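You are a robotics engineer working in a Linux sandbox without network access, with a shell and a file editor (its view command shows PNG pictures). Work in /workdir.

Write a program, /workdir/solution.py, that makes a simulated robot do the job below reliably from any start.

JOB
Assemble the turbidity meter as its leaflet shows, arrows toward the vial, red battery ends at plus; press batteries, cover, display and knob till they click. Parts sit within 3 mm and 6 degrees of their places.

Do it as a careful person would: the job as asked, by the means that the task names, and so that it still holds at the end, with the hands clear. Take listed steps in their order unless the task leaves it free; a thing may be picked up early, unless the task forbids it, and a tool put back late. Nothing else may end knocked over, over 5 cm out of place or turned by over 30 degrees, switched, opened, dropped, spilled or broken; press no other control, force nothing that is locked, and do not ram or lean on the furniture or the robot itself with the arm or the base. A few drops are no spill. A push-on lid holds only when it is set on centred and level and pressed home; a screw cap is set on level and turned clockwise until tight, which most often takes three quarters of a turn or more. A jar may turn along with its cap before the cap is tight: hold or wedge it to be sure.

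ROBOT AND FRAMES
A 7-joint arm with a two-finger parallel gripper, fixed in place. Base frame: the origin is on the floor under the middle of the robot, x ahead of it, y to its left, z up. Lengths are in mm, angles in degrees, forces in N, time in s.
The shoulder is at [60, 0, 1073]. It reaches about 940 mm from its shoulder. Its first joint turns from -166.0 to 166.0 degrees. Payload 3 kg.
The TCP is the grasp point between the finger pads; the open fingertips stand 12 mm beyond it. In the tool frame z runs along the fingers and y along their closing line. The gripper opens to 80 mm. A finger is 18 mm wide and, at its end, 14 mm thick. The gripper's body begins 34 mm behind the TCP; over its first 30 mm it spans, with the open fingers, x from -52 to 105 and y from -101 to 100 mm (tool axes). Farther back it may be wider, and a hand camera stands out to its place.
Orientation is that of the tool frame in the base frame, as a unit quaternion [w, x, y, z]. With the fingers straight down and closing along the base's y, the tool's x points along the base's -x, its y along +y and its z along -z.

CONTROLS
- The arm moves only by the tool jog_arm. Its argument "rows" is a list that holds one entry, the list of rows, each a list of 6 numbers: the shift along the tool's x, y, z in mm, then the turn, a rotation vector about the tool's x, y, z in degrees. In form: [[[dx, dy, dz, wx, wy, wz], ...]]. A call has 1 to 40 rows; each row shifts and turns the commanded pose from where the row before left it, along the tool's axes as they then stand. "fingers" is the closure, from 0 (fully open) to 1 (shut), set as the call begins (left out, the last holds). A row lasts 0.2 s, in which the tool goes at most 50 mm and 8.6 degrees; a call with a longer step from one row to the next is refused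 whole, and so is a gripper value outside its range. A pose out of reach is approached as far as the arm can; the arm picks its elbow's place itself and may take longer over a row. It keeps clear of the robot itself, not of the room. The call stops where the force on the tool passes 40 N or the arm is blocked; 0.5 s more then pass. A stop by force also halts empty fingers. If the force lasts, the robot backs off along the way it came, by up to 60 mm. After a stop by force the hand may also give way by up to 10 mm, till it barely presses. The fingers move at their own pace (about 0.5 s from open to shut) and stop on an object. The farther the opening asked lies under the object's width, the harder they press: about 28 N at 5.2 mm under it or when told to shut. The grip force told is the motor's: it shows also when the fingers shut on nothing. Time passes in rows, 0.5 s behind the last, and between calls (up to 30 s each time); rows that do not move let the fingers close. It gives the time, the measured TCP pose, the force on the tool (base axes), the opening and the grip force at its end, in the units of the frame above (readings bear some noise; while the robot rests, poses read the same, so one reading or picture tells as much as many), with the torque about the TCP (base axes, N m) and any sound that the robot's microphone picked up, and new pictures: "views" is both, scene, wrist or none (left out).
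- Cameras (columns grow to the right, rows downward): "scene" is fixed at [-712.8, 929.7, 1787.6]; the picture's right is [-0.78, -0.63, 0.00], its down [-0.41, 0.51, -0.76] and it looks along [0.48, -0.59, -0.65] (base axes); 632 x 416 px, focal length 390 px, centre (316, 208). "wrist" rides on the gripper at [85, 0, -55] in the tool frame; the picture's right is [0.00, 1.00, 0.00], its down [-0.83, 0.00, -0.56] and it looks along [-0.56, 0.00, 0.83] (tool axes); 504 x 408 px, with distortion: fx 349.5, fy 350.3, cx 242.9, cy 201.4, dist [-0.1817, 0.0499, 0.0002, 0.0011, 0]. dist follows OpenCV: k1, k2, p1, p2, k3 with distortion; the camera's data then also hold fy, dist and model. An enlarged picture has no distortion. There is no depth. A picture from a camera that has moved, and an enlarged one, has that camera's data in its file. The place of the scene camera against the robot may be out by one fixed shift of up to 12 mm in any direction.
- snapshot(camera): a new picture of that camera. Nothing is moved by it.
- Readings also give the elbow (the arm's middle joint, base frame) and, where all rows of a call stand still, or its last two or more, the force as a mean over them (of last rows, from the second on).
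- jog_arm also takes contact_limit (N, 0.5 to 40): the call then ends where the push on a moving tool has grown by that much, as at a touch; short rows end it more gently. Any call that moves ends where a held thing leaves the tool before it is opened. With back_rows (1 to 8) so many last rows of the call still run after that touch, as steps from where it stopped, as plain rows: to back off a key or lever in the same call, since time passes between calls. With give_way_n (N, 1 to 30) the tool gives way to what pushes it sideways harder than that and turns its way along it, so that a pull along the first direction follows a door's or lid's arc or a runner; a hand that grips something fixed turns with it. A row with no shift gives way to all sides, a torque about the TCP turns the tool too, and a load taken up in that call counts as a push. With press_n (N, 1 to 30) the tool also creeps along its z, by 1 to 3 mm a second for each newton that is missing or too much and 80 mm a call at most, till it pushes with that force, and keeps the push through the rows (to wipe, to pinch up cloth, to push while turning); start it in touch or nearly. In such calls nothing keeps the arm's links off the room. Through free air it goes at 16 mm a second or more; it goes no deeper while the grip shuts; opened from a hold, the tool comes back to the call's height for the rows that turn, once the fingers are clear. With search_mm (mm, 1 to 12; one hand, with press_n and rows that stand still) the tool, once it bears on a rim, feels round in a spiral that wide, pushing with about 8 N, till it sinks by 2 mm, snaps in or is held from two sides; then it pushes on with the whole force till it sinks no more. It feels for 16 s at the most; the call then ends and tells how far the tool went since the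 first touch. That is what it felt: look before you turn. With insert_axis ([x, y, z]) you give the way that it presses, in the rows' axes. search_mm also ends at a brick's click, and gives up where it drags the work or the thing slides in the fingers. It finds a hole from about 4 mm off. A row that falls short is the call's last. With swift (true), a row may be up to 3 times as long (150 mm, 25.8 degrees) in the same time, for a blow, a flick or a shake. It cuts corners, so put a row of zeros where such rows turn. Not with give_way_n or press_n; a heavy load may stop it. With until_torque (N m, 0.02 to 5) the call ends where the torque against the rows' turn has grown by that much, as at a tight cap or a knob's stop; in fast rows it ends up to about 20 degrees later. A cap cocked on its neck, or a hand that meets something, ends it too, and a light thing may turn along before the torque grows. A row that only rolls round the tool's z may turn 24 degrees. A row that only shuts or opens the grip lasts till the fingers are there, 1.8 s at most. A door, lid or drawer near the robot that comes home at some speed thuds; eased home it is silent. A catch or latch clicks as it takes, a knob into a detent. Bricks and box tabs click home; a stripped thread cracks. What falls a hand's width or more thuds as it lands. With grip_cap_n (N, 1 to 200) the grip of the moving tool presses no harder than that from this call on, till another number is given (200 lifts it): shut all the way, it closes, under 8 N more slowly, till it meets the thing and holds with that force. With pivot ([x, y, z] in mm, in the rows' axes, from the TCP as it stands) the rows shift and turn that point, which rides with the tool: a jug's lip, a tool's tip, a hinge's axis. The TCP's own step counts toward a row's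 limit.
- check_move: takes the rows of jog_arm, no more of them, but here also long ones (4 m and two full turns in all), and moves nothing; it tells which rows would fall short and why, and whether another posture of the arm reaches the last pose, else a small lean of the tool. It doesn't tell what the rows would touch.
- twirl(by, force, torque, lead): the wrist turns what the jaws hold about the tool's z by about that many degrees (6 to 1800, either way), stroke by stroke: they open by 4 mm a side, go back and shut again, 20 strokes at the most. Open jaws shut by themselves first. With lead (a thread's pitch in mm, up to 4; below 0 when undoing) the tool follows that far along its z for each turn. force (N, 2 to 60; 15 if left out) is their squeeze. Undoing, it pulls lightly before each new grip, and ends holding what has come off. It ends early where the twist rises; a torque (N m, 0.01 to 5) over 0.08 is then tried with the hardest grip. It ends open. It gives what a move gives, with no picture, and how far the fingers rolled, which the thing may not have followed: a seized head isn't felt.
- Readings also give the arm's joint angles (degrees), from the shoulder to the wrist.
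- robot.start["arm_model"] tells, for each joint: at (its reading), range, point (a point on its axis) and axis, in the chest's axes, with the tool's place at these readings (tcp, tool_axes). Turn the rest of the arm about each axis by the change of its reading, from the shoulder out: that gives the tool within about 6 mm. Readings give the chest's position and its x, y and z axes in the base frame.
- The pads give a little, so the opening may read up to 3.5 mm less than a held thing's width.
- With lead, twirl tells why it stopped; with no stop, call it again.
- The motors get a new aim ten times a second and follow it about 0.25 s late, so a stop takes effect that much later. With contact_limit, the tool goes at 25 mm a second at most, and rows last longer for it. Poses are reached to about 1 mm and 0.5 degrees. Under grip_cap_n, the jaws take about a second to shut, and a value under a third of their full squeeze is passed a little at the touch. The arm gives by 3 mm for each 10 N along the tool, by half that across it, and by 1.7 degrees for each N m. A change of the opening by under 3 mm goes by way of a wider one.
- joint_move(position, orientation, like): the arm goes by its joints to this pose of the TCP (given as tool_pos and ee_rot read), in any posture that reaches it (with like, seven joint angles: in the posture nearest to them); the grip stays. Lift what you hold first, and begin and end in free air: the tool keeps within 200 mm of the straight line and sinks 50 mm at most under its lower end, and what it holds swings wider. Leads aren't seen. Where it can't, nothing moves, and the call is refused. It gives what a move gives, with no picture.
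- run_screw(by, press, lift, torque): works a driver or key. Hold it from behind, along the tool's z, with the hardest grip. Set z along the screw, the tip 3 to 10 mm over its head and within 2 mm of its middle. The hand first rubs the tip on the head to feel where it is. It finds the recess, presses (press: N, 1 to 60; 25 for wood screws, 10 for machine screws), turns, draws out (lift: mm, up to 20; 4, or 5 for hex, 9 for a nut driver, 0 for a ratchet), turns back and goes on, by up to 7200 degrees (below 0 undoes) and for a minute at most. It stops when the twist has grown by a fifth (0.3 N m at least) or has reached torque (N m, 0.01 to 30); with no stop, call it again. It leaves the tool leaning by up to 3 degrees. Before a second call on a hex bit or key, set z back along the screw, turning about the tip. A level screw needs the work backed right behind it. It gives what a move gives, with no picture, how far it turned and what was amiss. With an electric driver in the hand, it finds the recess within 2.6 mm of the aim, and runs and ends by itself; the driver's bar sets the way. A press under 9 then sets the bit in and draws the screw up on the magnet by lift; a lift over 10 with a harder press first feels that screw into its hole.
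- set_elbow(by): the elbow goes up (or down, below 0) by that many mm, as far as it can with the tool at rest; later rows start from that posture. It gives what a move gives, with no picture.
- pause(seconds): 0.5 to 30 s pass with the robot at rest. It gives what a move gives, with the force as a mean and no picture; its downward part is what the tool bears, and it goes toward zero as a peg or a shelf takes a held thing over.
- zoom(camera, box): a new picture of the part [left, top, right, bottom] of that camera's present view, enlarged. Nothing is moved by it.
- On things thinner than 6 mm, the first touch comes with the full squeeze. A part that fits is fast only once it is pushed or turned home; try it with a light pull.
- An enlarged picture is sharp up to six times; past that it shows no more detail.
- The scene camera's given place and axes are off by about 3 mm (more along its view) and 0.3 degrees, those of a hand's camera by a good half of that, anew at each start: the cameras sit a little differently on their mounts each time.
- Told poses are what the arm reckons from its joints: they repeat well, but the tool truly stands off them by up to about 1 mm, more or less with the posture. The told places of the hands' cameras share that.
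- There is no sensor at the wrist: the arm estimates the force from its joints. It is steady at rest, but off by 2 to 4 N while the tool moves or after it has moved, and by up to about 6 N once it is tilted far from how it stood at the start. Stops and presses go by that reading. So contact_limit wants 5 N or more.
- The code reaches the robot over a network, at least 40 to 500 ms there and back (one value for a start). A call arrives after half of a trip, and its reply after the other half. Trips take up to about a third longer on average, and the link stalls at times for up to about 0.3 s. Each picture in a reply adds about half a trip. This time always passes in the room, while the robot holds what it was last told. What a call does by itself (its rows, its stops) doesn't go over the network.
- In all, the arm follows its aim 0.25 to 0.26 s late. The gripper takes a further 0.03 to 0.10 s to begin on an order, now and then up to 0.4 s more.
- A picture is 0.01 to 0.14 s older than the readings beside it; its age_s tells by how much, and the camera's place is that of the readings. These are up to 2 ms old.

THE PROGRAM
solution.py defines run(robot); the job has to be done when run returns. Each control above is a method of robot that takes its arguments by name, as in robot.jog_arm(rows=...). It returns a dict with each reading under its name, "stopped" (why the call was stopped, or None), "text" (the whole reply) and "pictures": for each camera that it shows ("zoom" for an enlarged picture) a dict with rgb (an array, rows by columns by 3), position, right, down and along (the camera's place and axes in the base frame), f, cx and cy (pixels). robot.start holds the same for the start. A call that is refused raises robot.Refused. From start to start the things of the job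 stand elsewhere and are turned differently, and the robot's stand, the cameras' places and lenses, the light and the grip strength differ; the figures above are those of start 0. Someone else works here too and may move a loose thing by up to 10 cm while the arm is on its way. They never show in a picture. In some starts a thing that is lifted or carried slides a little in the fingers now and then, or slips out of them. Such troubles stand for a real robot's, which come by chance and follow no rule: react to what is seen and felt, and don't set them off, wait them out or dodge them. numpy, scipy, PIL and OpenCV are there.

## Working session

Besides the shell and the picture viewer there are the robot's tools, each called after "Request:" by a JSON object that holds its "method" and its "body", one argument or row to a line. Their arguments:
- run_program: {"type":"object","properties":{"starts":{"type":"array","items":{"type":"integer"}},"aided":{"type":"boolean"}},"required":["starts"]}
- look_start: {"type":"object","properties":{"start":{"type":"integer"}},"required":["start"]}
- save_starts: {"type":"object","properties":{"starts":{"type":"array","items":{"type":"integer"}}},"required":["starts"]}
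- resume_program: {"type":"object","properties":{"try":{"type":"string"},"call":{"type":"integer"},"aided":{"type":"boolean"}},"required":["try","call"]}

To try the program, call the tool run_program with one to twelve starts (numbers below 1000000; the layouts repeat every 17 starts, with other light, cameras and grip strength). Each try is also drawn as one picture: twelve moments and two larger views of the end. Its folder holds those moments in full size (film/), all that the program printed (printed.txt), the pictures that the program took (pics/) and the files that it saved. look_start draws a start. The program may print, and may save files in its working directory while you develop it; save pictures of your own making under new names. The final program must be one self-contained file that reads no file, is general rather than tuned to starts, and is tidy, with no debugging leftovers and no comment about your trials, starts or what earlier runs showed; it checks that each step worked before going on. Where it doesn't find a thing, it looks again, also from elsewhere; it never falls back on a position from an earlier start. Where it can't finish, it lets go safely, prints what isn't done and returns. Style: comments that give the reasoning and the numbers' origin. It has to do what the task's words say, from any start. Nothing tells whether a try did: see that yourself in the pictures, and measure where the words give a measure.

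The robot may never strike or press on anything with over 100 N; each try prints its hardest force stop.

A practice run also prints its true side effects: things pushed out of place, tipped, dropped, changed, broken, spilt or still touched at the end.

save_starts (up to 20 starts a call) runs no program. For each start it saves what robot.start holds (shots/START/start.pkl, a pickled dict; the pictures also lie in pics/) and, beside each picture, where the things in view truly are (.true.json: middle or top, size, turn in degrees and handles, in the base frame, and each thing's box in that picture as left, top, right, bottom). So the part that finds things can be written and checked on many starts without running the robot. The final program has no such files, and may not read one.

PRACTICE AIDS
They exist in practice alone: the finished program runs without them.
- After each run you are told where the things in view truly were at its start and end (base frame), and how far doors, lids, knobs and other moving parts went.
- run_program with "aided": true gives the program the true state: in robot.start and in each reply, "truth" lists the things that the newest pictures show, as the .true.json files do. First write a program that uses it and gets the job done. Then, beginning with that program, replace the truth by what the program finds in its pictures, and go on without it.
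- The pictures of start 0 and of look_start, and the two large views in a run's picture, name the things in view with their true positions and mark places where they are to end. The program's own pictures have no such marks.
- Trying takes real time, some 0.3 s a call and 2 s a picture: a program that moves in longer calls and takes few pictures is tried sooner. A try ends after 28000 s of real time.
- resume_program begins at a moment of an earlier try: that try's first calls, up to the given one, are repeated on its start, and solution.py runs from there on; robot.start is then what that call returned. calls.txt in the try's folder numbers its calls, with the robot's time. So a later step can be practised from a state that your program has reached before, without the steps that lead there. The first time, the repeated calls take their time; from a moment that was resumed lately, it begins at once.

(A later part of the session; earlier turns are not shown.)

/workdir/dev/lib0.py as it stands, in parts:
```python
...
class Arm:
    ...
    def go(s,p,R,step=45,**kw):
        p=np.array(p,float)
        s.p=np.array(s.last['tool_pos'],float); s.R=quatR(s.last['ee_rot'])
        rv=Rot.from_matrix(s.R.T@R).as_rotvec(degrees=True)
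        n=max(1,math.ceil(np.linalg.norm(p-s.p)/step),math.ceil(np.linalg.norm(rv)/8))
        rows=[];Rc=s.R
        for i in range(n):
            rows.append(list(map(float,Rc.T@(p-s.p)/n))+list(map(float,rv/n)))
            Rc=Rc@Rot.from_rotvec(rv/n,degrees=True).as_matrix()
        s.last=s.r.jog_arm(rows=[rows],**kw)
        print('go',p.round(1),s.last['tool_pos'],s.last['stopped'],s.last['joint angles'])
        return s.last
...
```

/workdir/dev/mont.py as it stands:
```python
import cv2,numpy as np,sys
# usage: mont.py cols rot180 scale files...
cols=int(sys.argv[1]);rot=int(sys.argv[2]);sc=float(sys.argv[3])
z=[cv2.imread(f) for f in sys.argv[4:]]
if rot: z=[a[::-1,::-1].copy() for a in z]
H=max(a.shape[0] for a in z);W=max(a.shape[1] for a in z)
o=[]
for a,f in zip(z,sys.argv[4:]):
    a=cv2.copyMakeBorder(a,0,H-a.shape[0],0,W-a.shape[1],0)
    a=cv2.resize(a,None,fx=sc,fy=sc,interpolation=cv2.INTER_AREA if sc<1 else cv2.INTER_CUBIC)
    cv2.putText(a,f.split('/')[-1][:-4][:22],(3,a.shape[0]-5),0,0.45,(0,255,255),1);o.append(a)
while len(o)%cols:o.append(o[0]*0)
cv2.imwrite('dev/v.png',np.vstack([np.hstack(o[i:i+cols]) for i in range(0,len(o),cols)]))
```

Request:
{"method": "run_program", "body": {
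  "starts": [0,1,2,3,4,5,6,7,8],
  "aided": true
}}

```text
start 0: the program ran to its end; ended at 10 s after 5 calls; force stops 0; side effects: none; picture: runs/005_start0/film.png
truly, at the start (base frame, mm): lamp block middle [658.0, 380.0, 758.0], turned -95.0 degrees; sensor block middle [367.0, 663.0, 758.0], turned -179.0 degrees; sensor block middle [422.0, 552.0, 758.0], turned -129.0 degrees; lens block middle [311.0, 573.0, 758.0], turned 133.0 degrees; sealed sample vial middle [720.0, 396.0, 769.0], turned -54.0 degrees; light hood middle [710.0, 195.0, 762.0], turned 179.0 degrees; green battery middle [733.0, 330.0, 747.0], turned 97.0 degrees; green battery middle [752.0, 277.0, 747.0], turned 35.0 degrees; battery cover middle [608.0, 324.0, 747.0], turned 28.0 degrees; display module middle [428.0, 725.0, 747.0], turned -156.0 degrees; zero knob middle [530.0, 390.0, 748.0], turned -82.0 degrees
truly, at the end (base frame, mm): lamp block middle [658.0, 380.0, 758.0], turned -95.0 degrees; sensor block middle [367.0, 663.0, 758.0], turned -179.0 degrees; sensor block middle [422.0, 552.0, 758.0], turned -129.0 degrees; lens block middle [311.0, 573.0, 758.0], turned 133.0 degrees; sealed sample vial middle [720.0, 396.0, 769.0], turned -54.0 degrees; light hood middle [710.0, 195.0, 762.0], turned 179.0 degrees; green battery middle [733.0, 330.0, 747.0], turned 97.0 degrees; green battery middle [752.0, 277.0, 747.0], turned 35.0 degrees; battery cover middle [608.0, 324.0, 747.0], turned 28.0 degrees; display module middle [428.0, 725.0, 747.0], turned -156.0 degrees; zero knob middle [530.0, 390.0, 748.0], turned -82.0 degrees; leaflet middle [704.0, 604.0, 873.0], turned -46.0 degrees; battery rest middle [685.0, 282.0, 743.0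], turned -45.0 degrees
go [  78.3  394.3 1150. ] [77.9, 393.7, 1150.1] None [72.9, -30.6, 12.1, 136.4, 6.4, 73.6, 81.6]
go [ 399.3  339.3 1167.8] [400.6, 340.0, 1167.4] None [65.3, -11.8, -18.6, 115.8, -3.5, 80.6, 2.9]
go [ 335.7  516.1 1037.8] [336.1, 516.3, 1037.4] None [74.3, 11.1, -13.6, 108.6, 4.2, 65.6, 14.2]
go [ 576.1  275.7 1037.8] [576.4, 275.1, 1038.2] None [51.8, 11.7, -25.0, 108.6, 4.0, 65.6, -19.8]
go [484.2 424.2 987.8] [483.9, 424.6, 986.5] None [63.1, 17.3, -19.5, 108.4, 6.4, 60.4, -4.2]

start 1: the program ran to its end; ended at 10 s after 5 calls; force stops 0; side effects: none; picture: runs/005_start1/film.png
truly, at the start (base frame, mm): lamp block middle [188.0, 491.0, 758.0], turned 68.0 degrees; sensor block middle [317.0, 585.0, 758.0], turned 159.0 degrees; sensor block middle [145.0, 517.0, 758.0], turned 12.0 degrees; lens block middle [214.0, 687.0, 758.0], turned 11.0 degrees; sealed sample vial middle [521.0, 331.0, 769.0], turned -155.0 degrees; light hood middle [644.0, 340.0, 762.0], turned 125.0 degrees; battery cover middle [419.0, 305.0, 747.0], turned -88.0 degrees; display module middle [291.0, 430.0, 747.0], turned -41.0 degrees; zero knob middle [321.0, 366.0, 748.0], turned -20.0 degrees
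truly, at the end (base frame, mm): lamp block middle [188.0, 491.0, 758.0], turned 68.0 degrees; sensor block middle [317.0, 585.0, 758.0], turned 159.0 degrees; sensor block middle [145.0, 517.0, 758.0], turned 12.0 degrees; lens block middle [214.0, 687.0, 758.0], turned 11.0 degrees; sealed sample vial middle [521.0, 331.0, 769.0], turned -155.0 degrees; light hood middle [644.0, 340.0, 762.0], turned 125.0 degrees; green battery middle [550.0, 197.0, 747.0], turned 15.0 degrees; battery cover middle [419.0, 305.0, 747.0], turned -88.0 degrees; display module middle [291.0, 430.0, 747.0], turned -41.0 degrees; leaflet middle [518.0, 604.0, 873.0], turned -44.0 degrees; battery rest middle [508.0, 247.0, 743.0], turned -45.0 degrees
go [ 103.9  463.4 1150. ] [104.1, 463.0, 1149.8] None [70.8, -17.4, 12.3, 125.3, 3.9, 71.8, 81.3]
go [ 399.3  339.3 1167.8] [399.8, 340.2, 1168.2] None [61.9, -11.7, -15.4, 115.8, -2.9, 80.7, 2.3]
go [ 335.7  516.1 1037.8] [335.8, 517.4, 1037.6] None [67.2, 11.0, -6.0, 108.4, 2.7, 65.5, 15.2]
go [ 576.1  275.7 1037.8] [577.0, 274.2, 1038.5] None [50.6, 11.5, -23.7, 108.8, 3.4, 65.3, -19.3]
go [484.2 424.2 987.8] [483.5, 424.2, 986.9] None [58.9, 16.8, -14.9, 108.8, 4.6, 60.0, -2.8]

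start 2: the program ran to its end; ended at 10 s after 5 calls; force stops 0; side effects: none; picture: runs/005_start2/film.png
truly, at the start (base frame, mm): lamp block middle [460.0, 451.0, 758.0], turned 43.0 degrees; sensor block middle [226.0, 763.0, 758.0], turned -24.0 degrees; sensor block middle [324.0, 468.0, 758.0], turned -171.0 degrees; lens block middle [279.0, 651.0, 758.0], turned 59.0 degrees; sealed sample vial middle [496.0, 416.0, 769.0], turned -97.0 degrees; light hood middle [612.0, 378.0, 762.0], turned -116.0 degrees; green battery middle [556.0, 265.0, 747.0], turned 51.0 degrees; green battery middle [421.0, 333.0, 747.0], turned 61.0 degrees; battery cover middle [386.0, 401.0, 747.0], turned -41.0 degrees; display module middle [250.0, 708.0, 747.0], turned 134.0 degrees; battery rest middle [502.0, 310.0, 743.0], turned -41.0 degrees; leaflet middle [526.0, 667.0, 873.0], turned -44.0 degrees
truly, at the end (base frame, mm): lamp block middle [460.0, 451.0, 758.0], turned 43.0 degrees; sensor block middle [226.0, 763.0, 758.0], turned -24.0 degrees; sensor block middle [324.0, 468.0, 758.0], turned -171.0 degrees; lens block middle [279.0, 651.0, 758.0], turned 59.0 degrees; sealed sample vial middle [496.0, 416.0, 769.0], turned -97.0 degrees; light hood middle [612.0, 378.0, 762.0], turned -116.0 degrees; green battery middle [556.0, 265.0, 747.0], turned 51.0 degrees; green battery middle [421.0, 333.0, 747.0], turned 61.0 degrees; battery cover middle [386.0, 401.0, 747.0], turned -41.0 degrees; display module middle [250.0, 708.0, 747.0], turned 134.0 degrees; battery rest middle [502.0, 310.0, 743.0], turned -41.0 degrees; leaflet middle [526.0, 667.0, 873.0], turned -44.0 degrees
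go [ 447.3  314.6 1150. ] [447.4, 314.5, 1149.8] None [38.5, -11.1, 0.5, 119.4, 0.0, 71.6, 38.9]
go [ 399.3  339.3 1167.8] [399.3, 340.0, 1168.2] None [43.6, -11.5, 1.3, 116.1, 0.3, 80.3, -0.5]
go [ 335.7  516.1 1037.8] [336.3, 516.7, 1037.5] None [51.0, 11.2, 11.1, 108.4, -0.6, 65.6, 17.3]
go [ 576.1  275.7 1037.8] [575.3, 273.2, 1037.8] None [30.5, 10.6, -2.3, 108.8, -0.9, 65.7, -16.1]
go [484.2 424.2 987.8] [484.0, 424.5, 987.4] None [44.1, 16.2, 1.1, 108.7, -0.5, 59.9, 0.5]

start 3: the program ran to its end; ended at 10 s after 5 calls; force stops 0; side effects: none; picture: runs/005_start3/film.png
truly, at the start (base frame, mm): lamp block middle [696.0, 328.0, 758.0], turned 37.0 degrees; sensor block middle [706.0, 137.0, 758.0], turned -125.0 degrees; sensor block middle [628.0, 280.0, 758.0], turned -16.0 degrees; lens block middle [666.0, -53.0, 758.0], turned -102.0 degrees; sealed sample vial middle [810.0, -122.0, 769.0], turned -125.0 degrees; light hood middle [648.0, 94.0, 762.0], turned -2.0 degrees; green battery middle [665.0, -281.0, 747.0], turned 0.0 degrees; green battery middle [633.0, -312.0, 747.0], turned -3.0 degrees; battery cover middle [711.0, -164.0, 747.0], turned -3.0 degrees; display module middle [646.0, 169.0, 747.0], turned -28.0 degrees; battery rest middle [684.0, -235.0, 743.0], turned -90.0 degrees
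truly, at the end (base frame, mm): lamp block middle [696.0, 328.0, 758.0], turned 37.0 degrees; sensor block middle [706.0, 137.0, 758.0], turned -125.0 degrees; sensor block middle [628.0, 280.0, 758.0], turned -16.0 degrees; lens block middle [666.0, -53.0, 758.0], turned -102.0 degrees; sealed sample vial middle [810.0, -122.0, 769.0], turned -125.0 degrees; light hood middle [648.0, 94.0, 762.0], turned -2.0 degrees; green battery middle [665.0, -281.0, 747.0], turned 0.0 degrees; battery cover middle [711.0, -164.0, 747.0], turned -3.0 degrees; display module middle [646.0, 169.0, 747.0], turned -28.0 degrees; zero knob middle [779.0, 127.0, 748.0], turned 116.0 degrees; leaflet middle [941.0, -4.0, 873.0], turned -90.0 degrees; battery rest middle [684.0, -235.0, 743.0], turned -90.0 degrees
go [ 333.1 -285.8 1150. ] [333.4, -285.7, 1150.3] None [-43.9, -29.6, -2.0, 136.3, -1.0, 73.2, -45.4]
go [ 539.9    0.  1167.8] [540.0, 0.2, 1167.1] None [-32.0, -13.2, 29.0, 116.1, 6.0, 80.7, -5.2]
go [ 619.9  170.  1037.8] [619.7, 170.4, 1039.0] None [-19.6, 13.5, 38.8, 108.4, -7.6, 66.1, 22.1]
go [ 619.9 -170.  1037.8] [618.9, -170.9, 1035.5] None [-42.5, 12.0, 27.4, 108.9, -6.8, 65.4, -12.3]
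go [659.9   0.  987.8] [660.4, 0.1, 986.9] None [-28.2, 18.7, 30.8, 108.5, -11.1, 60.6, 7.5]

start 4: the program ran to its end; ended at 10 s after 5 calls; force stops 0; side effects: none; picture: runs/005_start4/film.png
truly, at the start (base frame, mm): lamp block middle [307.0, 546.0, 758.0], turned -80.0 degrees; sensor block middle [320.0, 600.0, 758.0], turned -142.0 degrees; sensor block middle [217.0, 724.0, 758.0], turned 145.0 degrees; lens block middle [283.0, 789.0, 758.0], turned 141.0 degrees; sealed sample vial middle [533.0, 416.0, 769.0], turned -137.0 degrees; light hood middle [419.0, 455.0, 762.0], turned -81.0 degrees; green battery middle [710.0, 327.0, 747.0], turned 48.0 degrees; green battery middle [450.0, 370.0, 747.0], turned -69.0 degrees; battery cover middle [635.0, 404.0, 747.0], turned -13.0 degrees; display module middle [293.0, 648.0, 747.0], turned 41.0 degrees
truly, at the end (base frame, mm): lamp block middle [307.0, 546.0, 758.0], turned -80.0 degrees; sensor block middle [320.0, 600.0, 758.0], turned -142.0 degrees; sensor block middle [217.0, 724.0, 758.0], turned 145.0 degrees; lens block middle [283.0, 789.0, 758.0], turned 141.0 degrees; sealed sample vial middle [533.0, 416.0, 769.0], turned -137.0 degrees; light hood middle [419.0, 455.0, 762.0], turned -81.0 degrees; green battery middle [710.0, 327.0, 747.0], turned 48.0 degrees; green battery middle [450.0, 370.0, 747.0], turned -69.0 degrees; battery cover middle [635.0, 404.0, 747.0], turned -13.0 degrees; display module middle [293.0, 648.0, 747.0], turned 41.0 degrees; zero knob middle [348.0, 679.0, 748.0], turned 27.0 degrees; battery rest middle [579.0, 317.0, 743.0], turned -45.0 degrees; leaflet middle [590.0, 675.0, 873.0], turned -45.0 degrees
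go [ 440.6   42.5 1150. ] [440.2, 42.6, 1149.7] None [5.8, -32.0, 0.5, 138.2, 0.3, 73.7, 6.1]
go [ 399.3  339.3 1167.8] [399.6, 339.6, 1168.8] None [24.4, -12.1, 18.8, 115.9, 3.7, 80.7, -3.1]
go [ 335.7  516.1 1037.8] [335.7, 516.2, 1037.5] None [34.1, 12.2, 29.2, 108.6, -4.7, 65.7, 20.3]
go [ 576.1  275.7 1037.8] [577.7, 275.5, 1037.3] None [14.2, 11.4, 15.0, 108.3, -4.3, 65.7, -14.0]
go [484.2 424.2 987.8] [484.3, 423.7, 986.8] None [25.7, 17.5, 20.9, 108.4, -7.4, 60.6, 5.1]

start 5: the program ran to its end; ended at 13 s after 5 calls; force stops 0; side effects: none; picture: runs/005_start5/film.png
truly, at the start (base frame, mm): lamp block middle [293.0, 720.0, 758.0], turned -138.0 degrees; sensor block middle [337.0, 629.0, 758.0], turned 120.0 degrees; sensor block middle [390.0, 473.0, 758.0], turned 114.0 degrees; lens block middle [297.0, 516.0, 758.0], turned 108.0 degrees; sealed sample vial middle [590.0, 458.0, 769.0], turned -31.0 degrees; light hood middle [667.0, 312.0, 762.0], turned 5.0 degrees; green battery middle [653.0, 403.0, 747.0], turned 67.0 degrees; green battery middle [602.0, 251.0, 747.0], turned 153.0 degrees; battery cover middle [505.0, 394.0, 747.0], turned -173.0 degrees; display module middle [312.0, 796.0, 747.0], turned 61.0 degrees; zero knob middle [211.0, 590.0, 748.0], turned -40.0 degrees
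truly, at the end (base frame, mm): lamp block middle [293.0, 720.0, 758.0], turned -138.0 degrees; sensor block middle [337.0, 629.0, 758.0], turned 120.0 degrees; sensor block middle [390.0, 473.0, 758.0], turned 114.0 degrees; lens block middle [297.0, 516.0, 758.0], turned 108.0 degrees; sealed sample vial middle [590.0, 458.0, 769.0], turned -31.0 degrees; light hood middle [667.0, 312.0, 762.0], turned 5.0 degrees; green battery middle [653.0, 403.0, 747.0], turned 67.0 degrees; green battery middle [602.0, 251.0, 747.0], turned 153.0 degrees; battery cover middle [505.0, 394.0, 747.0], turned -173.0 degrees; display module middle [312.0, 796.0, 747.0], turned 61.0 degrees; zero knob middle [211.0, 590.0, 748.0], turned -40.0 degrees; battery rest middle [579.0, 318.0, 743.0], turned -45.0 degrees; leaflet middle [586.0, 672.0, 873.0], turned -45.0 degrees
go [   9.1  464.9 1150. ] [9.1, 464.3, 1150.7] None [38.7, -27.3, 49.0, 124.1, 20.9, 75.4, 78.9]
go [ 399.3  339.3 1167.8] [399.1, 340.6, 1167.5] None [30.3, -11.8, 13.5, 116.2, 2.6, 80.2, -2.1]
go [ 335.7  516.1 1037.8] [336.1, 514.7, 1037.2] None [39.1, 11.7, 23.7, 108.6, -3.6, 65.8, 19.1]
go [ 576.1  275.7 1037.8] [576.3, 276.2, 1038.2] None [19.3, 10.8, 9.8, 108.7, -3.5, 65.4, -14.2]
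go [484.2 424.2 987.8] [483.0, 423.8, 987.1] None [30.0, 16.8, 16.3, 108.8, -5.5, 60.2, 3.7]

start 6: the program ran to its end; ended at 12 s after 5 calls; force stops 0; side effects: none; picture: runs/005_start6/film.png
truly, at the start (base frame, mm): lamp block middle [694.0, 239.0, 758.0], turned -2.0 degrees; sensor block middle [624.0, 139.0, 758.0], turned -105.0 degrees; sensor block middle [748.0, 398.0, 758.0], turned 105.0 degrees; lens block middle [753.0, 262.0, 758.0], turned 39.0 degrees; sealed sample vial middle [786.0, -92.0, 769.0], turned 164.0 degrees; light hood middle [818.0, -169.0, 762.0], turned -40.0 degrees; green battery middle [707.0, -204.0, 747.0], turned -18.0 degrees; green battery middle [631.0, -204.0, 747.0], turned -177.0 degrees; battery cover middle [646.0, 7.0, 747.0], turned -95.0 degrees; display module middle [726.0, -68.0, 747.0], turned 174.0 degrees; zero knob middle [778.0, -13.0, 748.0], turned 23.0 degrees
truly, at the end (base frame, mm): lamp block middle [694.0, 239.0, 758.0], turned -2.0 degrees; sensor block middle [624.0, 139.0, 758.0], turned -105.0 degrees; sensor block middle [748.0, 398.0, 758.0], turned 105.0 degrees; lens block middle [753.0, 262.0, 758.0], turned 39.0 degrees; sealed sample vial middle [786.0, -92.0, 769.0], turned 164.0 degrees; light hood middle [818.0, -169.0, 762.0], turned -40.0 degrees; green battery middle [707.0, -204.0, 747.0], turned -18.0 degrees; green battery middle [631.0, -204.0, 747.0], turned -177.0 degrees; battery cover middle [646.0, 7.0, 747.0], turned -95.0 degrees; display module middle [726.0, -68.0, 747.0], turned 174.0 degrees; zero knob middle [778.0, -13.0, 748.0], turned 23.0 degrees; battery rest middle [684.0, -135.0, 743.0], turned -90.0 degrees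; leaflet middle [928.0, 183.0, 873.0], turned -90.0 degrees
go [ 442.2  180.4 1150. ] [442.4, 179.9, 1149.4] None [24.7, -24.6, 0.5, 132.3, 0.2, 72.2, 25.0]
go [ 539.9    0.  1167.8] [539.8, 2.0, 1168.3] None [15.7, -12.0, -14.0, 116.3, -2.9, 80.2, 2.5]
go [ 619.9  170.  1037.8] [620.5, 170.0, 1037.4] None [22.2, 11.1, -6.1, 108.2, 2.9, 66.0, 15.0]
go [ 619.9 -170.  1037.8] [619.6, -171.5, 1036.9] None [1.6, 11.3, -19.4, 109.0, 2.6, 64.9, -18.8]
go [659.9   0.  987.8] [659.7, -0.7, 987.8] None [13.9, 16.9, -15.2, 108.4, 5.1, 60.5, -3.4]

start 7: the program ran to its end; ended at 9 s after 5 calls; force stops 0; side effects: none; picture: runs/005_start7/film.png
truly, at the start (base frame, mm): lamp block middle [342.0, 582.0, 758.0], turned 175.0 degrees; sensor block middle [247.0, 571.0, 758.0], turned 155.0 degrees; sensor block middle [253.0, 693.0, 758.0], turned -161.0 degrees; lens block middle [328.0, 486.0, 758.0], turned -124.0 degrees; sealed sample vial middle [587.0, 390.0, 769.0], turned -163.0 degrees; light hood middle [786.0, 415.0, 762.0], turned -89.0 degrees; green battery middle [629.0, 233.0, 747.0], turned 3.0 degrees; green battery middle [540.0, 271.0, 747.0], turned -157.0 degrees; battery cover middle [497.0, 370.0, 747.0], turned 64.0 degrees; display module middle [404.0, 463.0, 747.0], turned 8.0 degrees; zero knob middle [762.0, 468.0, 748.0], turned -155.0 degrees; leaflet middle [595.0, 665.0, 873.0], turned -46.0 degrees; battery rest middle [617.0, 312.0, 743.0], turned -55.0 degrees
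truly, at the end (base frame, mm): lamp block middle [342.0, 582.0, 758.0], turned 175.0 degrees; sensor block middle [247.0, 571.0, 758.0], turned 155.0 degrees; sensor block middle [253.0, 693.0, 758.0], turned -161.0 degrees; lens block middle [328.0, 486.0, 758.0], turned -124.0 degrees; sealed sample vial middle [587.0, 390.0, 769.0], turned -163.0 degrees; light hood middle [786.0, 415.0, 762.0], turned -89.0 degrees; green battery middle [629.0, 233.0, 747.0], turned 3.0 degrees; green battery middle [540.0, 271.0, 747.0], turned -157.0 degrees; battery cover middle [497.0, 370.0, 747.0], turned 64.0 degrees; display module middle [404.0, 463.0, 747.0], turned 8.0 degrees; zero knob middle [762.0, 468.0, 748.0], turned -155.0 degrees; battery rest middle [617.0, 312.0, 743.0], turned -55.0 degrees; leaflet middle [595.0, 665.0, 873.0], turned -46.0 degrees
go [ 367.8  422.3 1150. ] [367.4, 422.4, 1150.0] None [52.4, -7.0, 1.4, 114.9, 0.2, 72.0, 53.9]
go [ 399.3  339.3 1167.8] [399.4, 339.0, 1167.6] None [50.6, -11.5, -5.2, 116.2, -0.9, 80.4, 0.5]
go [ 335.7  516.1 1037.8] [337.5, 517.2, 1038.0] None [57.2, 11.0, 4.6, 108.3, 0.3, 65.4, 17.2]
go [ 576.1  275.7 1037.8] [577.1, 275.9, 1037.2] None [40.7, 11.2, -13.0, 108.5, 1.5, 65.4, -17.8]
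go [484.2 424.2 987.8] [483.1, 423.4, 986.5] None [49.7, 16.3, -4.9, 108.8, 1.4, 60.2, -1.0]

start 8: the program ran to its end; ended at 11 s after 5 calls; force stops 0; side effects: none; picture: runs/005_start8/film.png
truly, at the start (base frame, mm): lamp block middle [439.0, 432.0, 758.0], turned 154.0 degrees; sensor block middle [240.0, 647.0, 758.0], turned 145.0 degrees; sensor block middle [312.0, 568.0, 758.0], turned 140.0 degrees; lens block middle [252.0, 564.0, 758.0], turned -22.0 degrees; sealed sample vial middle [619.0, 454.0, 769.0], turned -20.0 degrees; light hood middle [760.0, 368.0, 762.0], turned -14.0 degrees; green battery middle [694.0, 339.0, 747.0], turned 98.0 degrees; green battery middle [547.0, 306.0, 747.0], turned -60.0 degrees; battery cover middle [494.0, 380.0, 747.0], turned 22.0 degrees; display module middle [336.0, 485.0, 747.0], turned 91.0 degrees; battery rest middle [614.0, 282.0, 743.0], turned -45.0 degrees
truly, at the end (base frame, mm): lamp block middle [439.0, 432.0, 758.0], turned 154.0 degrees; sensor block middle [240.0, 647.0, 758.0], turned 145.0 degrees; sensor block middle [312.0, 568.0, 758.0], turned 140.0 degrees; lens block middle [252.0, 564.0, 758.0], turned -22.0 degrees; sealed sample vial middle [619.0, 454.0, 769.0], turned -20.0 degrees; light hood middle [760.0, 368.0, 762.0], turned -14.0 degrees; green battery middle [694.0, 339.0, 747.0], turned 98.0 degrees; green battery middle [547.0, 306.0, 747.0], turned -60.0 degrees; battery cover middle [494.0, 380.0, 747.0], turned 22.0 degrees; display module middle [336.0, 485.0, 747.0], turned 91.0 degrees; zero knob middle [387.0, 583.0, 748.0], turned -149.0 degrees; leaflet middle [622.0, 645.0, 873.0], turned -45.0 degrees; battery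 rest middle [614.0, 282.0, 743.0], turned -45.0 degrees
go [ 460.6  152.8 1150. ] [460.2, 152.5, 1150.0] None [19.2, -23.6, 1.5, 131.4, 0.6, 72.2, 20.3]
go [ 399.3  339.3 1167.8] [399.7, 340.2, 1168.1] None [32.6, -11.6, 11.4, 115.9, 2.2, 80.4, -1.7]
go [ 335.7  516.1 1037.8] [335.4, 514.6, 1038.2] None [41.2, 11.2, 21.6, 109.0, -2.9, 65.5, 18.9]
go [ 576.1  275.7 1037.8] [575.9, 278.5, 1035.9] None [21.4, 11.2, 7.8, 108.4, -2.9, 65.5, -14.7]
go [484.2 424.2 987.8] [485.5, 422.4, 988.0] None [31.5, 16.5, 14.3, 108.8, -4.4, 59.9, 2.8]
```

```bash
cd /workdir; sed -i "s/^        print('go'/        if s.last['stopped']: print('go'/" dev/lib0.py solution.py; python3 dev/mont.py 3 1 1.25 runs/005_start{0,1,2,3,4,5,6,7,8}/pics/002_wrist.png
```

```text
(no output)
```

View /workdir/dev/v.png

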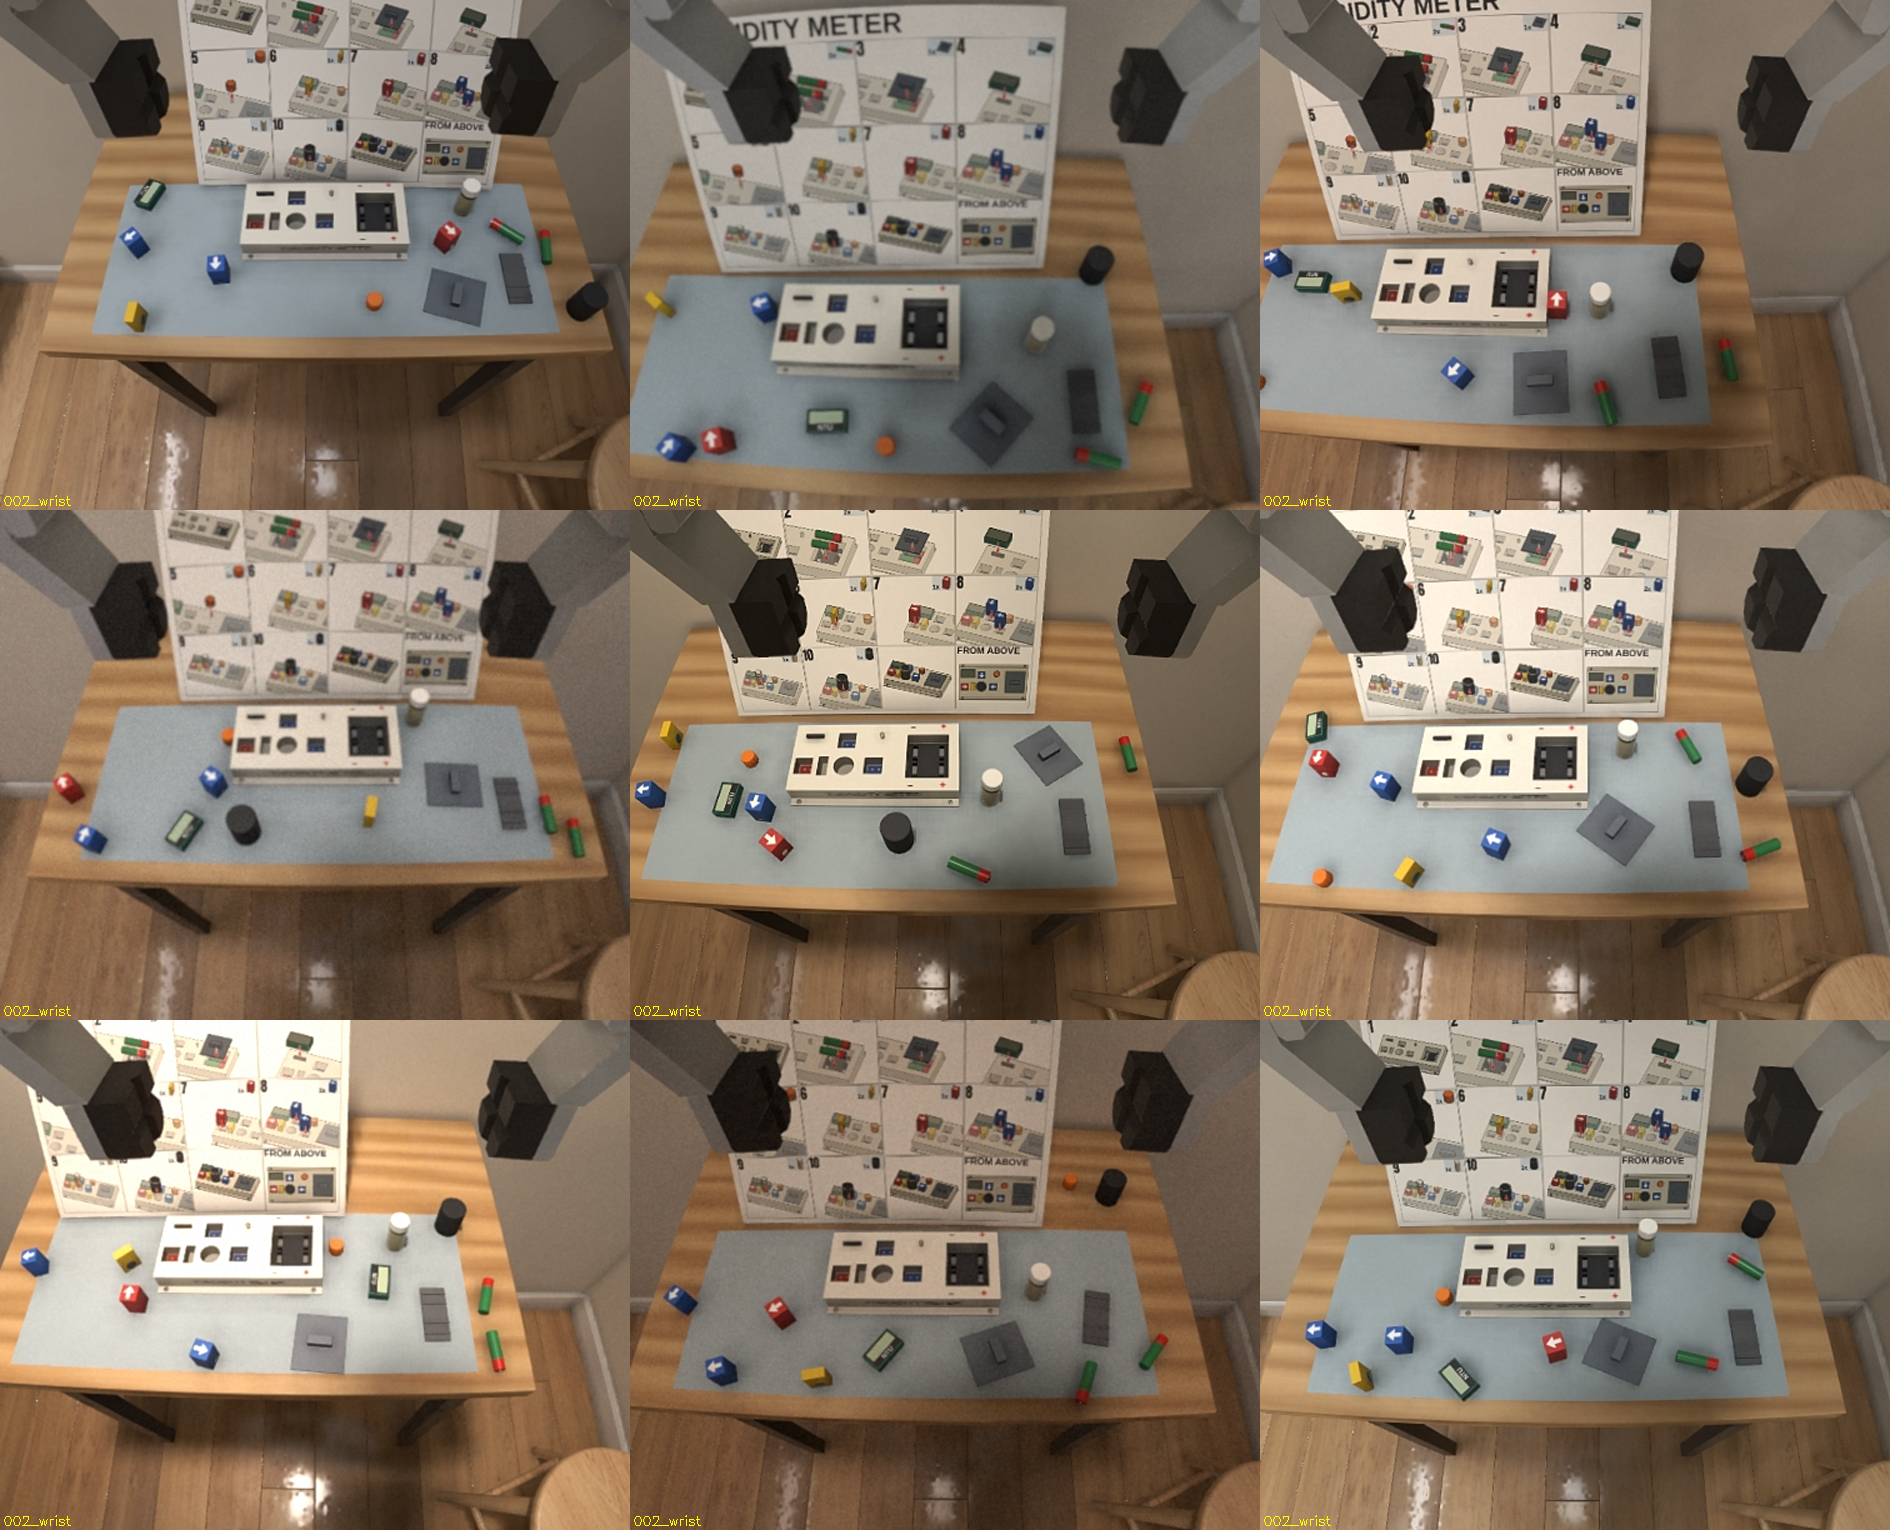

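Request:
{"method": "run_program", "body": {
  "starts": [9,10,11,12,13,14,15,16],
  "aided": true
}}

```text
start 9: the program ran to its end; ended at 12 s after 5 calls; force stops 0; side effects: none; picture: runs/006_start9/film.png
truly, at the start (base frame, mm): lamp block middle [307.0, 483.0, 758.0], turned 156.0 degrees; sensor block middle [329.0, 621.0, 758.0], turned 10.0 degrees; sensor block middle [291.0, 584.0, 758.0], turned -112.0 degrees; lens block middle [262.0, 459.0, 758.0], turned -15.0 degrees; sealed sample vial middle [586.0, 315.0, 769.0], turned -35.0 degrees; light hood middle [685.0, 186.0, 762.0], turned 149.0 degrees; green battery middle [537.0, 119.0, 747.0], turned 22.0 degrees; green battery middle [565.0, 264.0, 747.0], turned 142.0 degrees; battery cover middle [723.0, 269.0, 747.0], turned 71.0 degrees; display module middle [465.0, 238.0, 747.0], turned -89.0 degrees; zero knob middle [346.0, 402.0, 748.0], turned 87.0 degrees
truly, at the end (base frame, mm): lamp block middle [307.0, 483.0, 758.0], turned 156.0 degrees; sensor block middle [329.0, 621.0, 758.0], turned 10.0 degrees; sensor block middle [291.0, 584.0, 758.0], turned -112.0 degrees; lens block middle [262.0, 459.0, 758.0], turned -15.0 degrees; sealed sample vial middle [586.0, 315.0, 769.0], turned -35.0 degrees; light hood middle [685.0, 186.0, 762.0], turned 149.0 degrees; green battery middle [537.0, 119.0, 747.0], turned 22.0 degrees; green battery middle [565.0, 264.0, 747.0], turned 142.0 degrees; battery cover middle [723.0, 269.0, 747.0], turned 71.0 degrees; display module middle [465.0, 238.0, 747.0], turned -89.0 degrees; zero knob middle [346.0, 402.0, 748.0], turned 87.0 degrees; leaflet middle [590.0, 534.0, 873.0], turned -45.0 degrees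; battery rest middle [579.0, 176.0, 743.0], turned -45.0 degrees

start 10: the program ran to its end; ended at 10 s after 5 calls; force stops 0; side effects: none; picture: runs/006_start10/film.png
truly, at the start (base frame, mm): lamp block middle [338.0, 538.0, 758.0], turned 66.0 degrees; sensor block middle [358.0, 371.0, 758.0], turned -132.0 degrees; sensor block middle [437.0, 494.0, 758.0], turned -56.0 degrees; lens block middle [372.0, 688.0, 758.0], turned 165.0 degrees; sealed sample vial middle [697.0, 292.0, 769.0], turned -51.0 degrees; light hood middle [444.0, 310.0, 762.0], turned -168.0 degrees; green battery middle [749.0, 274.0, 747.0], turned 42.0 degrees; display module middle [355.0, 484.0, 747.0], turned 21.0 degrees; zero knob middle [275.0, 506.0, 748.0], turned -53.0 degrees
truly, at the end (base frame, mm): lamp block middle [338.0, 538.0, 758.0], turned 66.0 degrees; sensor block middle [358.0, 371.0, 758.0], turned -132.0 degrees; sensor block middle [437.0, 494.0, 758.0], turned -56.0 degrees; lens block middle [372.0, 688.0, 758.0], turned 165.0 degrees; sealed sample vial middle [697.0, 292.0, 769.0], turned -51.0 degrees; light hood middle [444.0, 310.0, 762.0], turned -168.0 degrees; green battery middle [749.0, 274.0, 747.0], turned 42.0 degrees; battery cover middle [572.0, 228.0, 747.0], turned -157.0 degrees; display module middle [355.0, 484.0, 747.0], turned 21.0 degrees; zero knob middle [275.0, 506.0, 748.0], turned -53.0 degrees; leaflet middle [661.0, 534.0, 873.0], turned -45.0 degrees

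start 11: the program ran to its end; ended at 11 s after 5 calls; force stops 0; side effects: none; picture: runs/006_start11/film.png
truly, at the start (base frame, mm): lamp block middle [372.0, 656.0, 758.0], turned -126.0 degrees; sensor block middle [439.0, 405.0, 758.0], turned -41.0 degrees; sensor block middle [373.0, 580.0, 758.0], turned 140.0 degrees; lens block middle [358.0, 772.0, 758.0], turned -60.0 degrees; sealed sample vial middle [608.0, 409.0, 769.0], turned 91.0 degrees; light hood middle [365.0, 436.0, 762.0], turned -44.0 degrees; green battery middle [557.0, 237.0, 747.0], turned 168.0 degrees; green battery middle [697.0, 274.0, 747.0], turned 33.0 degrees; battery cover middle [540.0, 364.0, 747.0], turned 117.0 degrees; display module middle [325.0, 624.0, 747.0], turned 9.0 degrees; zero knob middle [196.0, 625.0, 748.0], turned 38.0 degrees; battery rest middle [614.0, 283.0, 743.0], turned -56.0 degrees
truly, at the end (base frame, mm): lamp block middle [372.0, 656.0, 758.0], turned -126.0 degrees; sensor block middle [439.0, 405.0, 758.0], turned -41.0 degrees; sensor block middle [373.0, 580.0, 758.0], turned 140.0 degrees; lens block middle [358.0, 772.0, 758.0], turned -60.0 degrees; sealed sample vial middle [608.0, 409.0, 769.0], turned 91.0 degrees; light hood middle [365.0, 436.0, 762.0], turned -44.0 degrees; green battery middle [557.0, 237.0, 747.0], turned 168.0 degrees; green battery middle [697.0, 274.0, 747.0], turned 33.0 degrees; battery cover middle [540.0, 364.0, 747.0], turned 117.0 degrees; display module middle [325.0, 624.0, 747.0], turned 9.0 degrees; zero knob middle [196.0, 625.0, 748.0], turned 38.0 degrees; leaflet middle [611.0, 626.0, 873.0], turned -47.0 degrees; battery rest middle [614.0, 283.0, 743.0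], turned -56.0 degrees

start 12: the program ran to its end; ended at 12 s after 5 calls; force stops 0; side effects: none; picture: runs/006_start12/film.png
truly, at the start (base frame, mm): lamp block middle [426.0, 385.0, 758.0], turned 167.0 degrees; sensor block middle [331.0, 472.0, 758.0], turned -128.0 degrees; sensor block middle [310.0, 416.0, 758.0], turned -62.0 degrees; lens block middle [265.0, 471.0, 758.0], turned 87.0 degrees; sealed sample vial middle [595.0, 400.0, 769.0], turned -22.0 degrees; light hood middle [490.0, 239.0, 762.0], turned -113.0 degrees; green battery middle [592.0, 249.0, 753.0], turned 72.0 degrees; green battery middle [643.0, 210.0, 747.0], turned -111.0 degrees; battery cover middle [530.0, 330.0, 747.0], turned -64.0 degrees; display module middle [315.0, 742.0, 747.0], turned 134.0 degrees; zero knob middle [236.0, 562.0, 748.0], turned -141.0 degrees
truly, at the end (base frame, mm): lamp block middle [426.0, 385.0, 758.0], turned 167.0 degrees; sensor block middle [331.0, 472.0, 758.0], turned -128.0 degrees; sensor block middle [310.0, 416.0, 758.0], turned -62.0 degrees; lens block middle [265.0, 471.0, 758.0], turned 87.0 degrees; sealed sample vial middle [595.0, 400.0, 769.0], turned -22.0 degrees; light hood middle [490.0, 239.0, 762.0], turned -113.0 degrees; green battery middle [592.0, 249.0, 753.0], turned 72.0 degrees; green battery middle [643.0, 210.0, 747.0], turned -111.0 degrees; battery cover middle [530.0, 330.0, 747.0], turned -64.0 degrees; display module middle [315.0, 742.0, 747.0], turned 134.0 degrees; zero knob middle [236.0, 562.0, 748.0], turned -141.0 degrees; leaflet middle [612.0, 579.0, 873.0], turned -44.0 degrees; battery rest middle [579.0, 247.0, 743.0], turned -45.0 degrees

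start 13: the program ran to its end; ended at 9 s after 5 calls; force stops 0; side effects: none; picture: runs/006_start13/film.png
truly, at the start (base frame, mm): lamp block middle [836.0, 209.0, 758.0], turned -16.0 degrees; sensor block middle [737.0, 124.0, 758.0], turned -61.0 degrees; sensor block middle [654.0, 234.0, 758.0], turned 61.0 degrees; lens block middle [654.0, 50.0, 758.0], turned -167.0 degrees; sealed sample vial middle [798.0, -202.0, 769.0], turned 147.0 degrees; light hood middle [789.0, -295.0, 762.0], turned -34.0 degrees; green battery middle [689.0, -349.0, 747.0], turned -174.0 degrees; green battery middle [719.0, -220.0, 747.0], turned -107.0 degrees; battery cover middle [651.0, -67.0, 747.0], turned -169.0 degrees; display module middle [762.0, 182.0, 747.0], turned -55.0 degrees; zero knob middle [663.0, 174.0, 748.0], turned 17.0 degrees
truly, at the end (base frame, mm): lamp block middle [836.0, 209.0, 758.0], turned -16.0 degrees; sensor block middle [737.0, 124.0, 758.0], turned -61.0 degrees; sensor block middle [654.0, 234.0, 758.0], turned 61.0 degrees; lens block middle [654.0, 50.0, 758.0], turned -167.0 degrees; sealed sample vial middle [798.0, -202.0, 769.0], turned 147.0 degrees; light hood middle [789.0, -295.0, 762.0], turned -34.0 degrees; green battery middle [689.0, -349.0, 747.0], turned -174.0 degrees; green battery middle [719.0, -220.0, 747.0], turned -107.0 degrees; battery cover middle [651.0, -67.0, 747.0], turned -169.0 degrees; display module middle [762.0, 182.0, 747.0], turned -55.0 degrees; zero knob middle [663.0, 174.0, 748.0], turned 17.0 degrees; leaflet middle [940.0, -59.0, 873.0], turned -91.0 degrees; battery rest middle [684.0, -285.0, 743.0], turned -90.0 degrees

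start 14: the program ran to its end; ended at 11 s after 5 calls; force stops 0; side effects: none; picture: runs/006_start14/film.png
truly, at the start (base frame, mm): lamp block middle [382.0, 446.0, 758.0], turned -100.0 degrees; sensor block middle [258.0, 601.0, 758.0], turned 19.0 degrees; sensor block middle [296.0, 743.0, 758.0], turned 127.0 degrees; lens block middle [330.0, 807.0, 758.0], turned 157.0 degrees; sealed sample vial middle [610.0, 461.0, 769.0], turned -55.0 degrees; light hood middle [560.0, 409.0, 762.0], turned 79.0 degrees; green battery middle [646.0, 394.0, 747.0], turned -157.0 degrees; green battery middle [672.0, 318.0, 747.0], turned 9.0 degrees; battery cover middle [469.0, 353.0, 747.0], turned 52.0 degrees; display module middle [216.0, 649.0, 747.0], turned -152.0 degrees; zero knob middle [337.0, 687.0, 748.0], turned 48.0 degrees; battery rest middle [579.0, 317.0, 743.0], turned -45.0 degrees; leaflet middle [577.0, 687.0, 873.0], turned -44.0 degrees
truly, at the end (base frame, mm): lamp block middle [382.0, 446.0, 758.0], turned -100.0 degrees; sensor block middle [258.0, 601.0, 758.0], turned 19.0 degrees; sensor block middle [296.0, 743.0, 758.0], turned 127.0 degrees; lens block middle [330.0, 807.0, 758.0], turned 157.0 degrees; sealed sample vial middle [610.0, 461.0, 769.0], turned -55.0 degrees; light hood middle [560.0, 409.0, 762.0], turned 79.0 degrees; green battery middle [646.0, 394.0, 747.0], turned -157.0 degrees; green battery middle [672.0, 318.0, 747.0], turned 9.0 degrees; battery cover middle [469.0, 353.0, 747.0], turned 52.0 degrees; display module middle [216.0, 649.0, 747.0], turned -152.0 degrees; zero knob middle [337.0, 687.0, 748.0], turned 48.0 degrees; battery rest middle [579.0, 317.0, 743.0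], turned -45.0 degrees; leaflet middle [577.0, 687.0, 873.0], turned -44.0 degrees

start 15: the program ran to its end; ended at 10 s after 5 calls; force stops 0; side effects: none; picture: runs/006_start15/film.png
truly, at the start (base frame, mm): lamp block middle [290.0, 461.0, 758.0], turned -35.0 degrees; sensor block middle [359.0, 597.0, 758.0], turned 75.0 degrees; sensor block middle [162.0, 630.0, 758.0], turned -77.0 degrees; lens block middle [262.0, 572.0, 758.0], turned -161.0 degrees; sealed sample vial middle [582.0, 320.0, 769.0], turned 13.0 degrees; light hood middle [475.0, 267.0, 762.0], turned 6.0 degrees; green battery middle [722.0, 307.0, 747.0], turned 129.0 degrees; green battery middle [603.0, 379.0, 747.0], turned -70.0 degrees; battery cover middle [378.0, 423.0, 747.0], turned -64.0 degrees; display module middle [271.0, 684.0, 747.0], turned 86.0 degrees; zero knob middle [303.0, 632.0, 748.0], turned -97.0 degrees; battery rest middle [579.0, 247.0, 743.0], turned -45.0 degrees; leaflet middle [605.0, 594.0, 873.0], turned -45.0 degrees
truly, at the end (base frame, mm): lamp block middle [290.0, 461.0, 758.0], turned -35.0 degrees; sensor block middle [359.0, 597.0, 758.0], turned 75.0 degrees; sensor block middle [162.0, 630.0, 758.0], turned -77.0 degrees; lens block middle [262.0, 572.0, 758.0], turned -161.0 degrees; sealed sample vial middle [582.0, 320.0, 769.0], turned 13.0 degrees; light hood middle [475.0, 267.0, 762.0], turned 6.0 degrees; green battery middle [722.0, 307.0, 747.0], turned 129.0 degrees; green battery middle [603.0, 379.0, 747.0], turned -70.0 degrees; battery cover middle [378.0, 423.0, 747.0], turned -64.0 degrees; display module middle [271.0, 684.0, 747.0], turned 86.0 degrees; zero knob middle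 [303.0, 632.0, 748.0], turned -97.0 degrees; leaflet middle [605.0, 594.0, 873.0], turned -45.0 degrees; battery rest middle [579.0, 247.0, 743.0], turned -45.0 degrees

start 16: the program ran to its end; ended at 12 s after 5 calls; force stops 0; side effects: none; picture: runs/006_start16/film.png
truly, at the start (base frame, mm): lamp block middle [259.0, 656.0, 758.0], turned -155.0 degrees; sensor block middle [346.0, 723.0, 758.0], turned 111.0 degrees; sensor block middle [312.0, 549.0, 758.0], turned -45.0 degrees; lens block middle [292.0, 487.0, 758.0], turned 128.0 degrees; sealed sample vial middle [597.0, 323.0, 769.0], turned -46.0 degrees; light hood middle [388.0, 287.0, 762.0], turned 160.0 degrees; green battery middle [663.0, 230.0, 747.0], turned -170.0 degrees; battery cover middle [493.0, 302.0, 747.0], turned 146.0 degrees; display module middle [251.0, 570.0, 747.0], turned -32.0 degrees; zero knob middle [547.0, 377.0, 748.0], turned 167.0 degrees
truly, at the end (base frame, mm): lamp block middle [259.0, 656.0, 758.0], turned -155.0 degrees; sensor block middle [346.0, 723.0, 758.0], turned 111.0 degrees; sensor block middle [312.0, 549.0, 758.0], turned -45.0 degrees; lens block middle [292.0, 487.0, 758.0], turned 128.0 degrees; sealed sample vial middle [597.0, 323.0, 769.0], turned -46.0 degrees; light hood middle [388.0, 287.0, 762.0], turned 160.0 degrees; green battery middle [663.0, 230.0, 747.0], turned -170.0 degrees; green battery middle [511.0, 228.0, 747.0], turned -153.0 degrees; battery cover middle [493.0, 302.0, 747.0], turned 146.0 degrees; display module middle [251.0, 570.0, 747.0], turned -32.0 degrees; zero knob middle [547.0, 377.0, 748.0], turned 167.0 degrees; leaflet middle [555.0, 569.0, 873.0], turned -45.0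 degrees; battery rest middle [544.0, 211.0, 743.0], turned -45.0 degrees
```

```bash
cd /workdir; python3 dev/mont.py 3 1 1.1 runs/006_start{9,10,11,12,13,14,15,16}/pics/002_wrist.png
```

```text
(no output)
```

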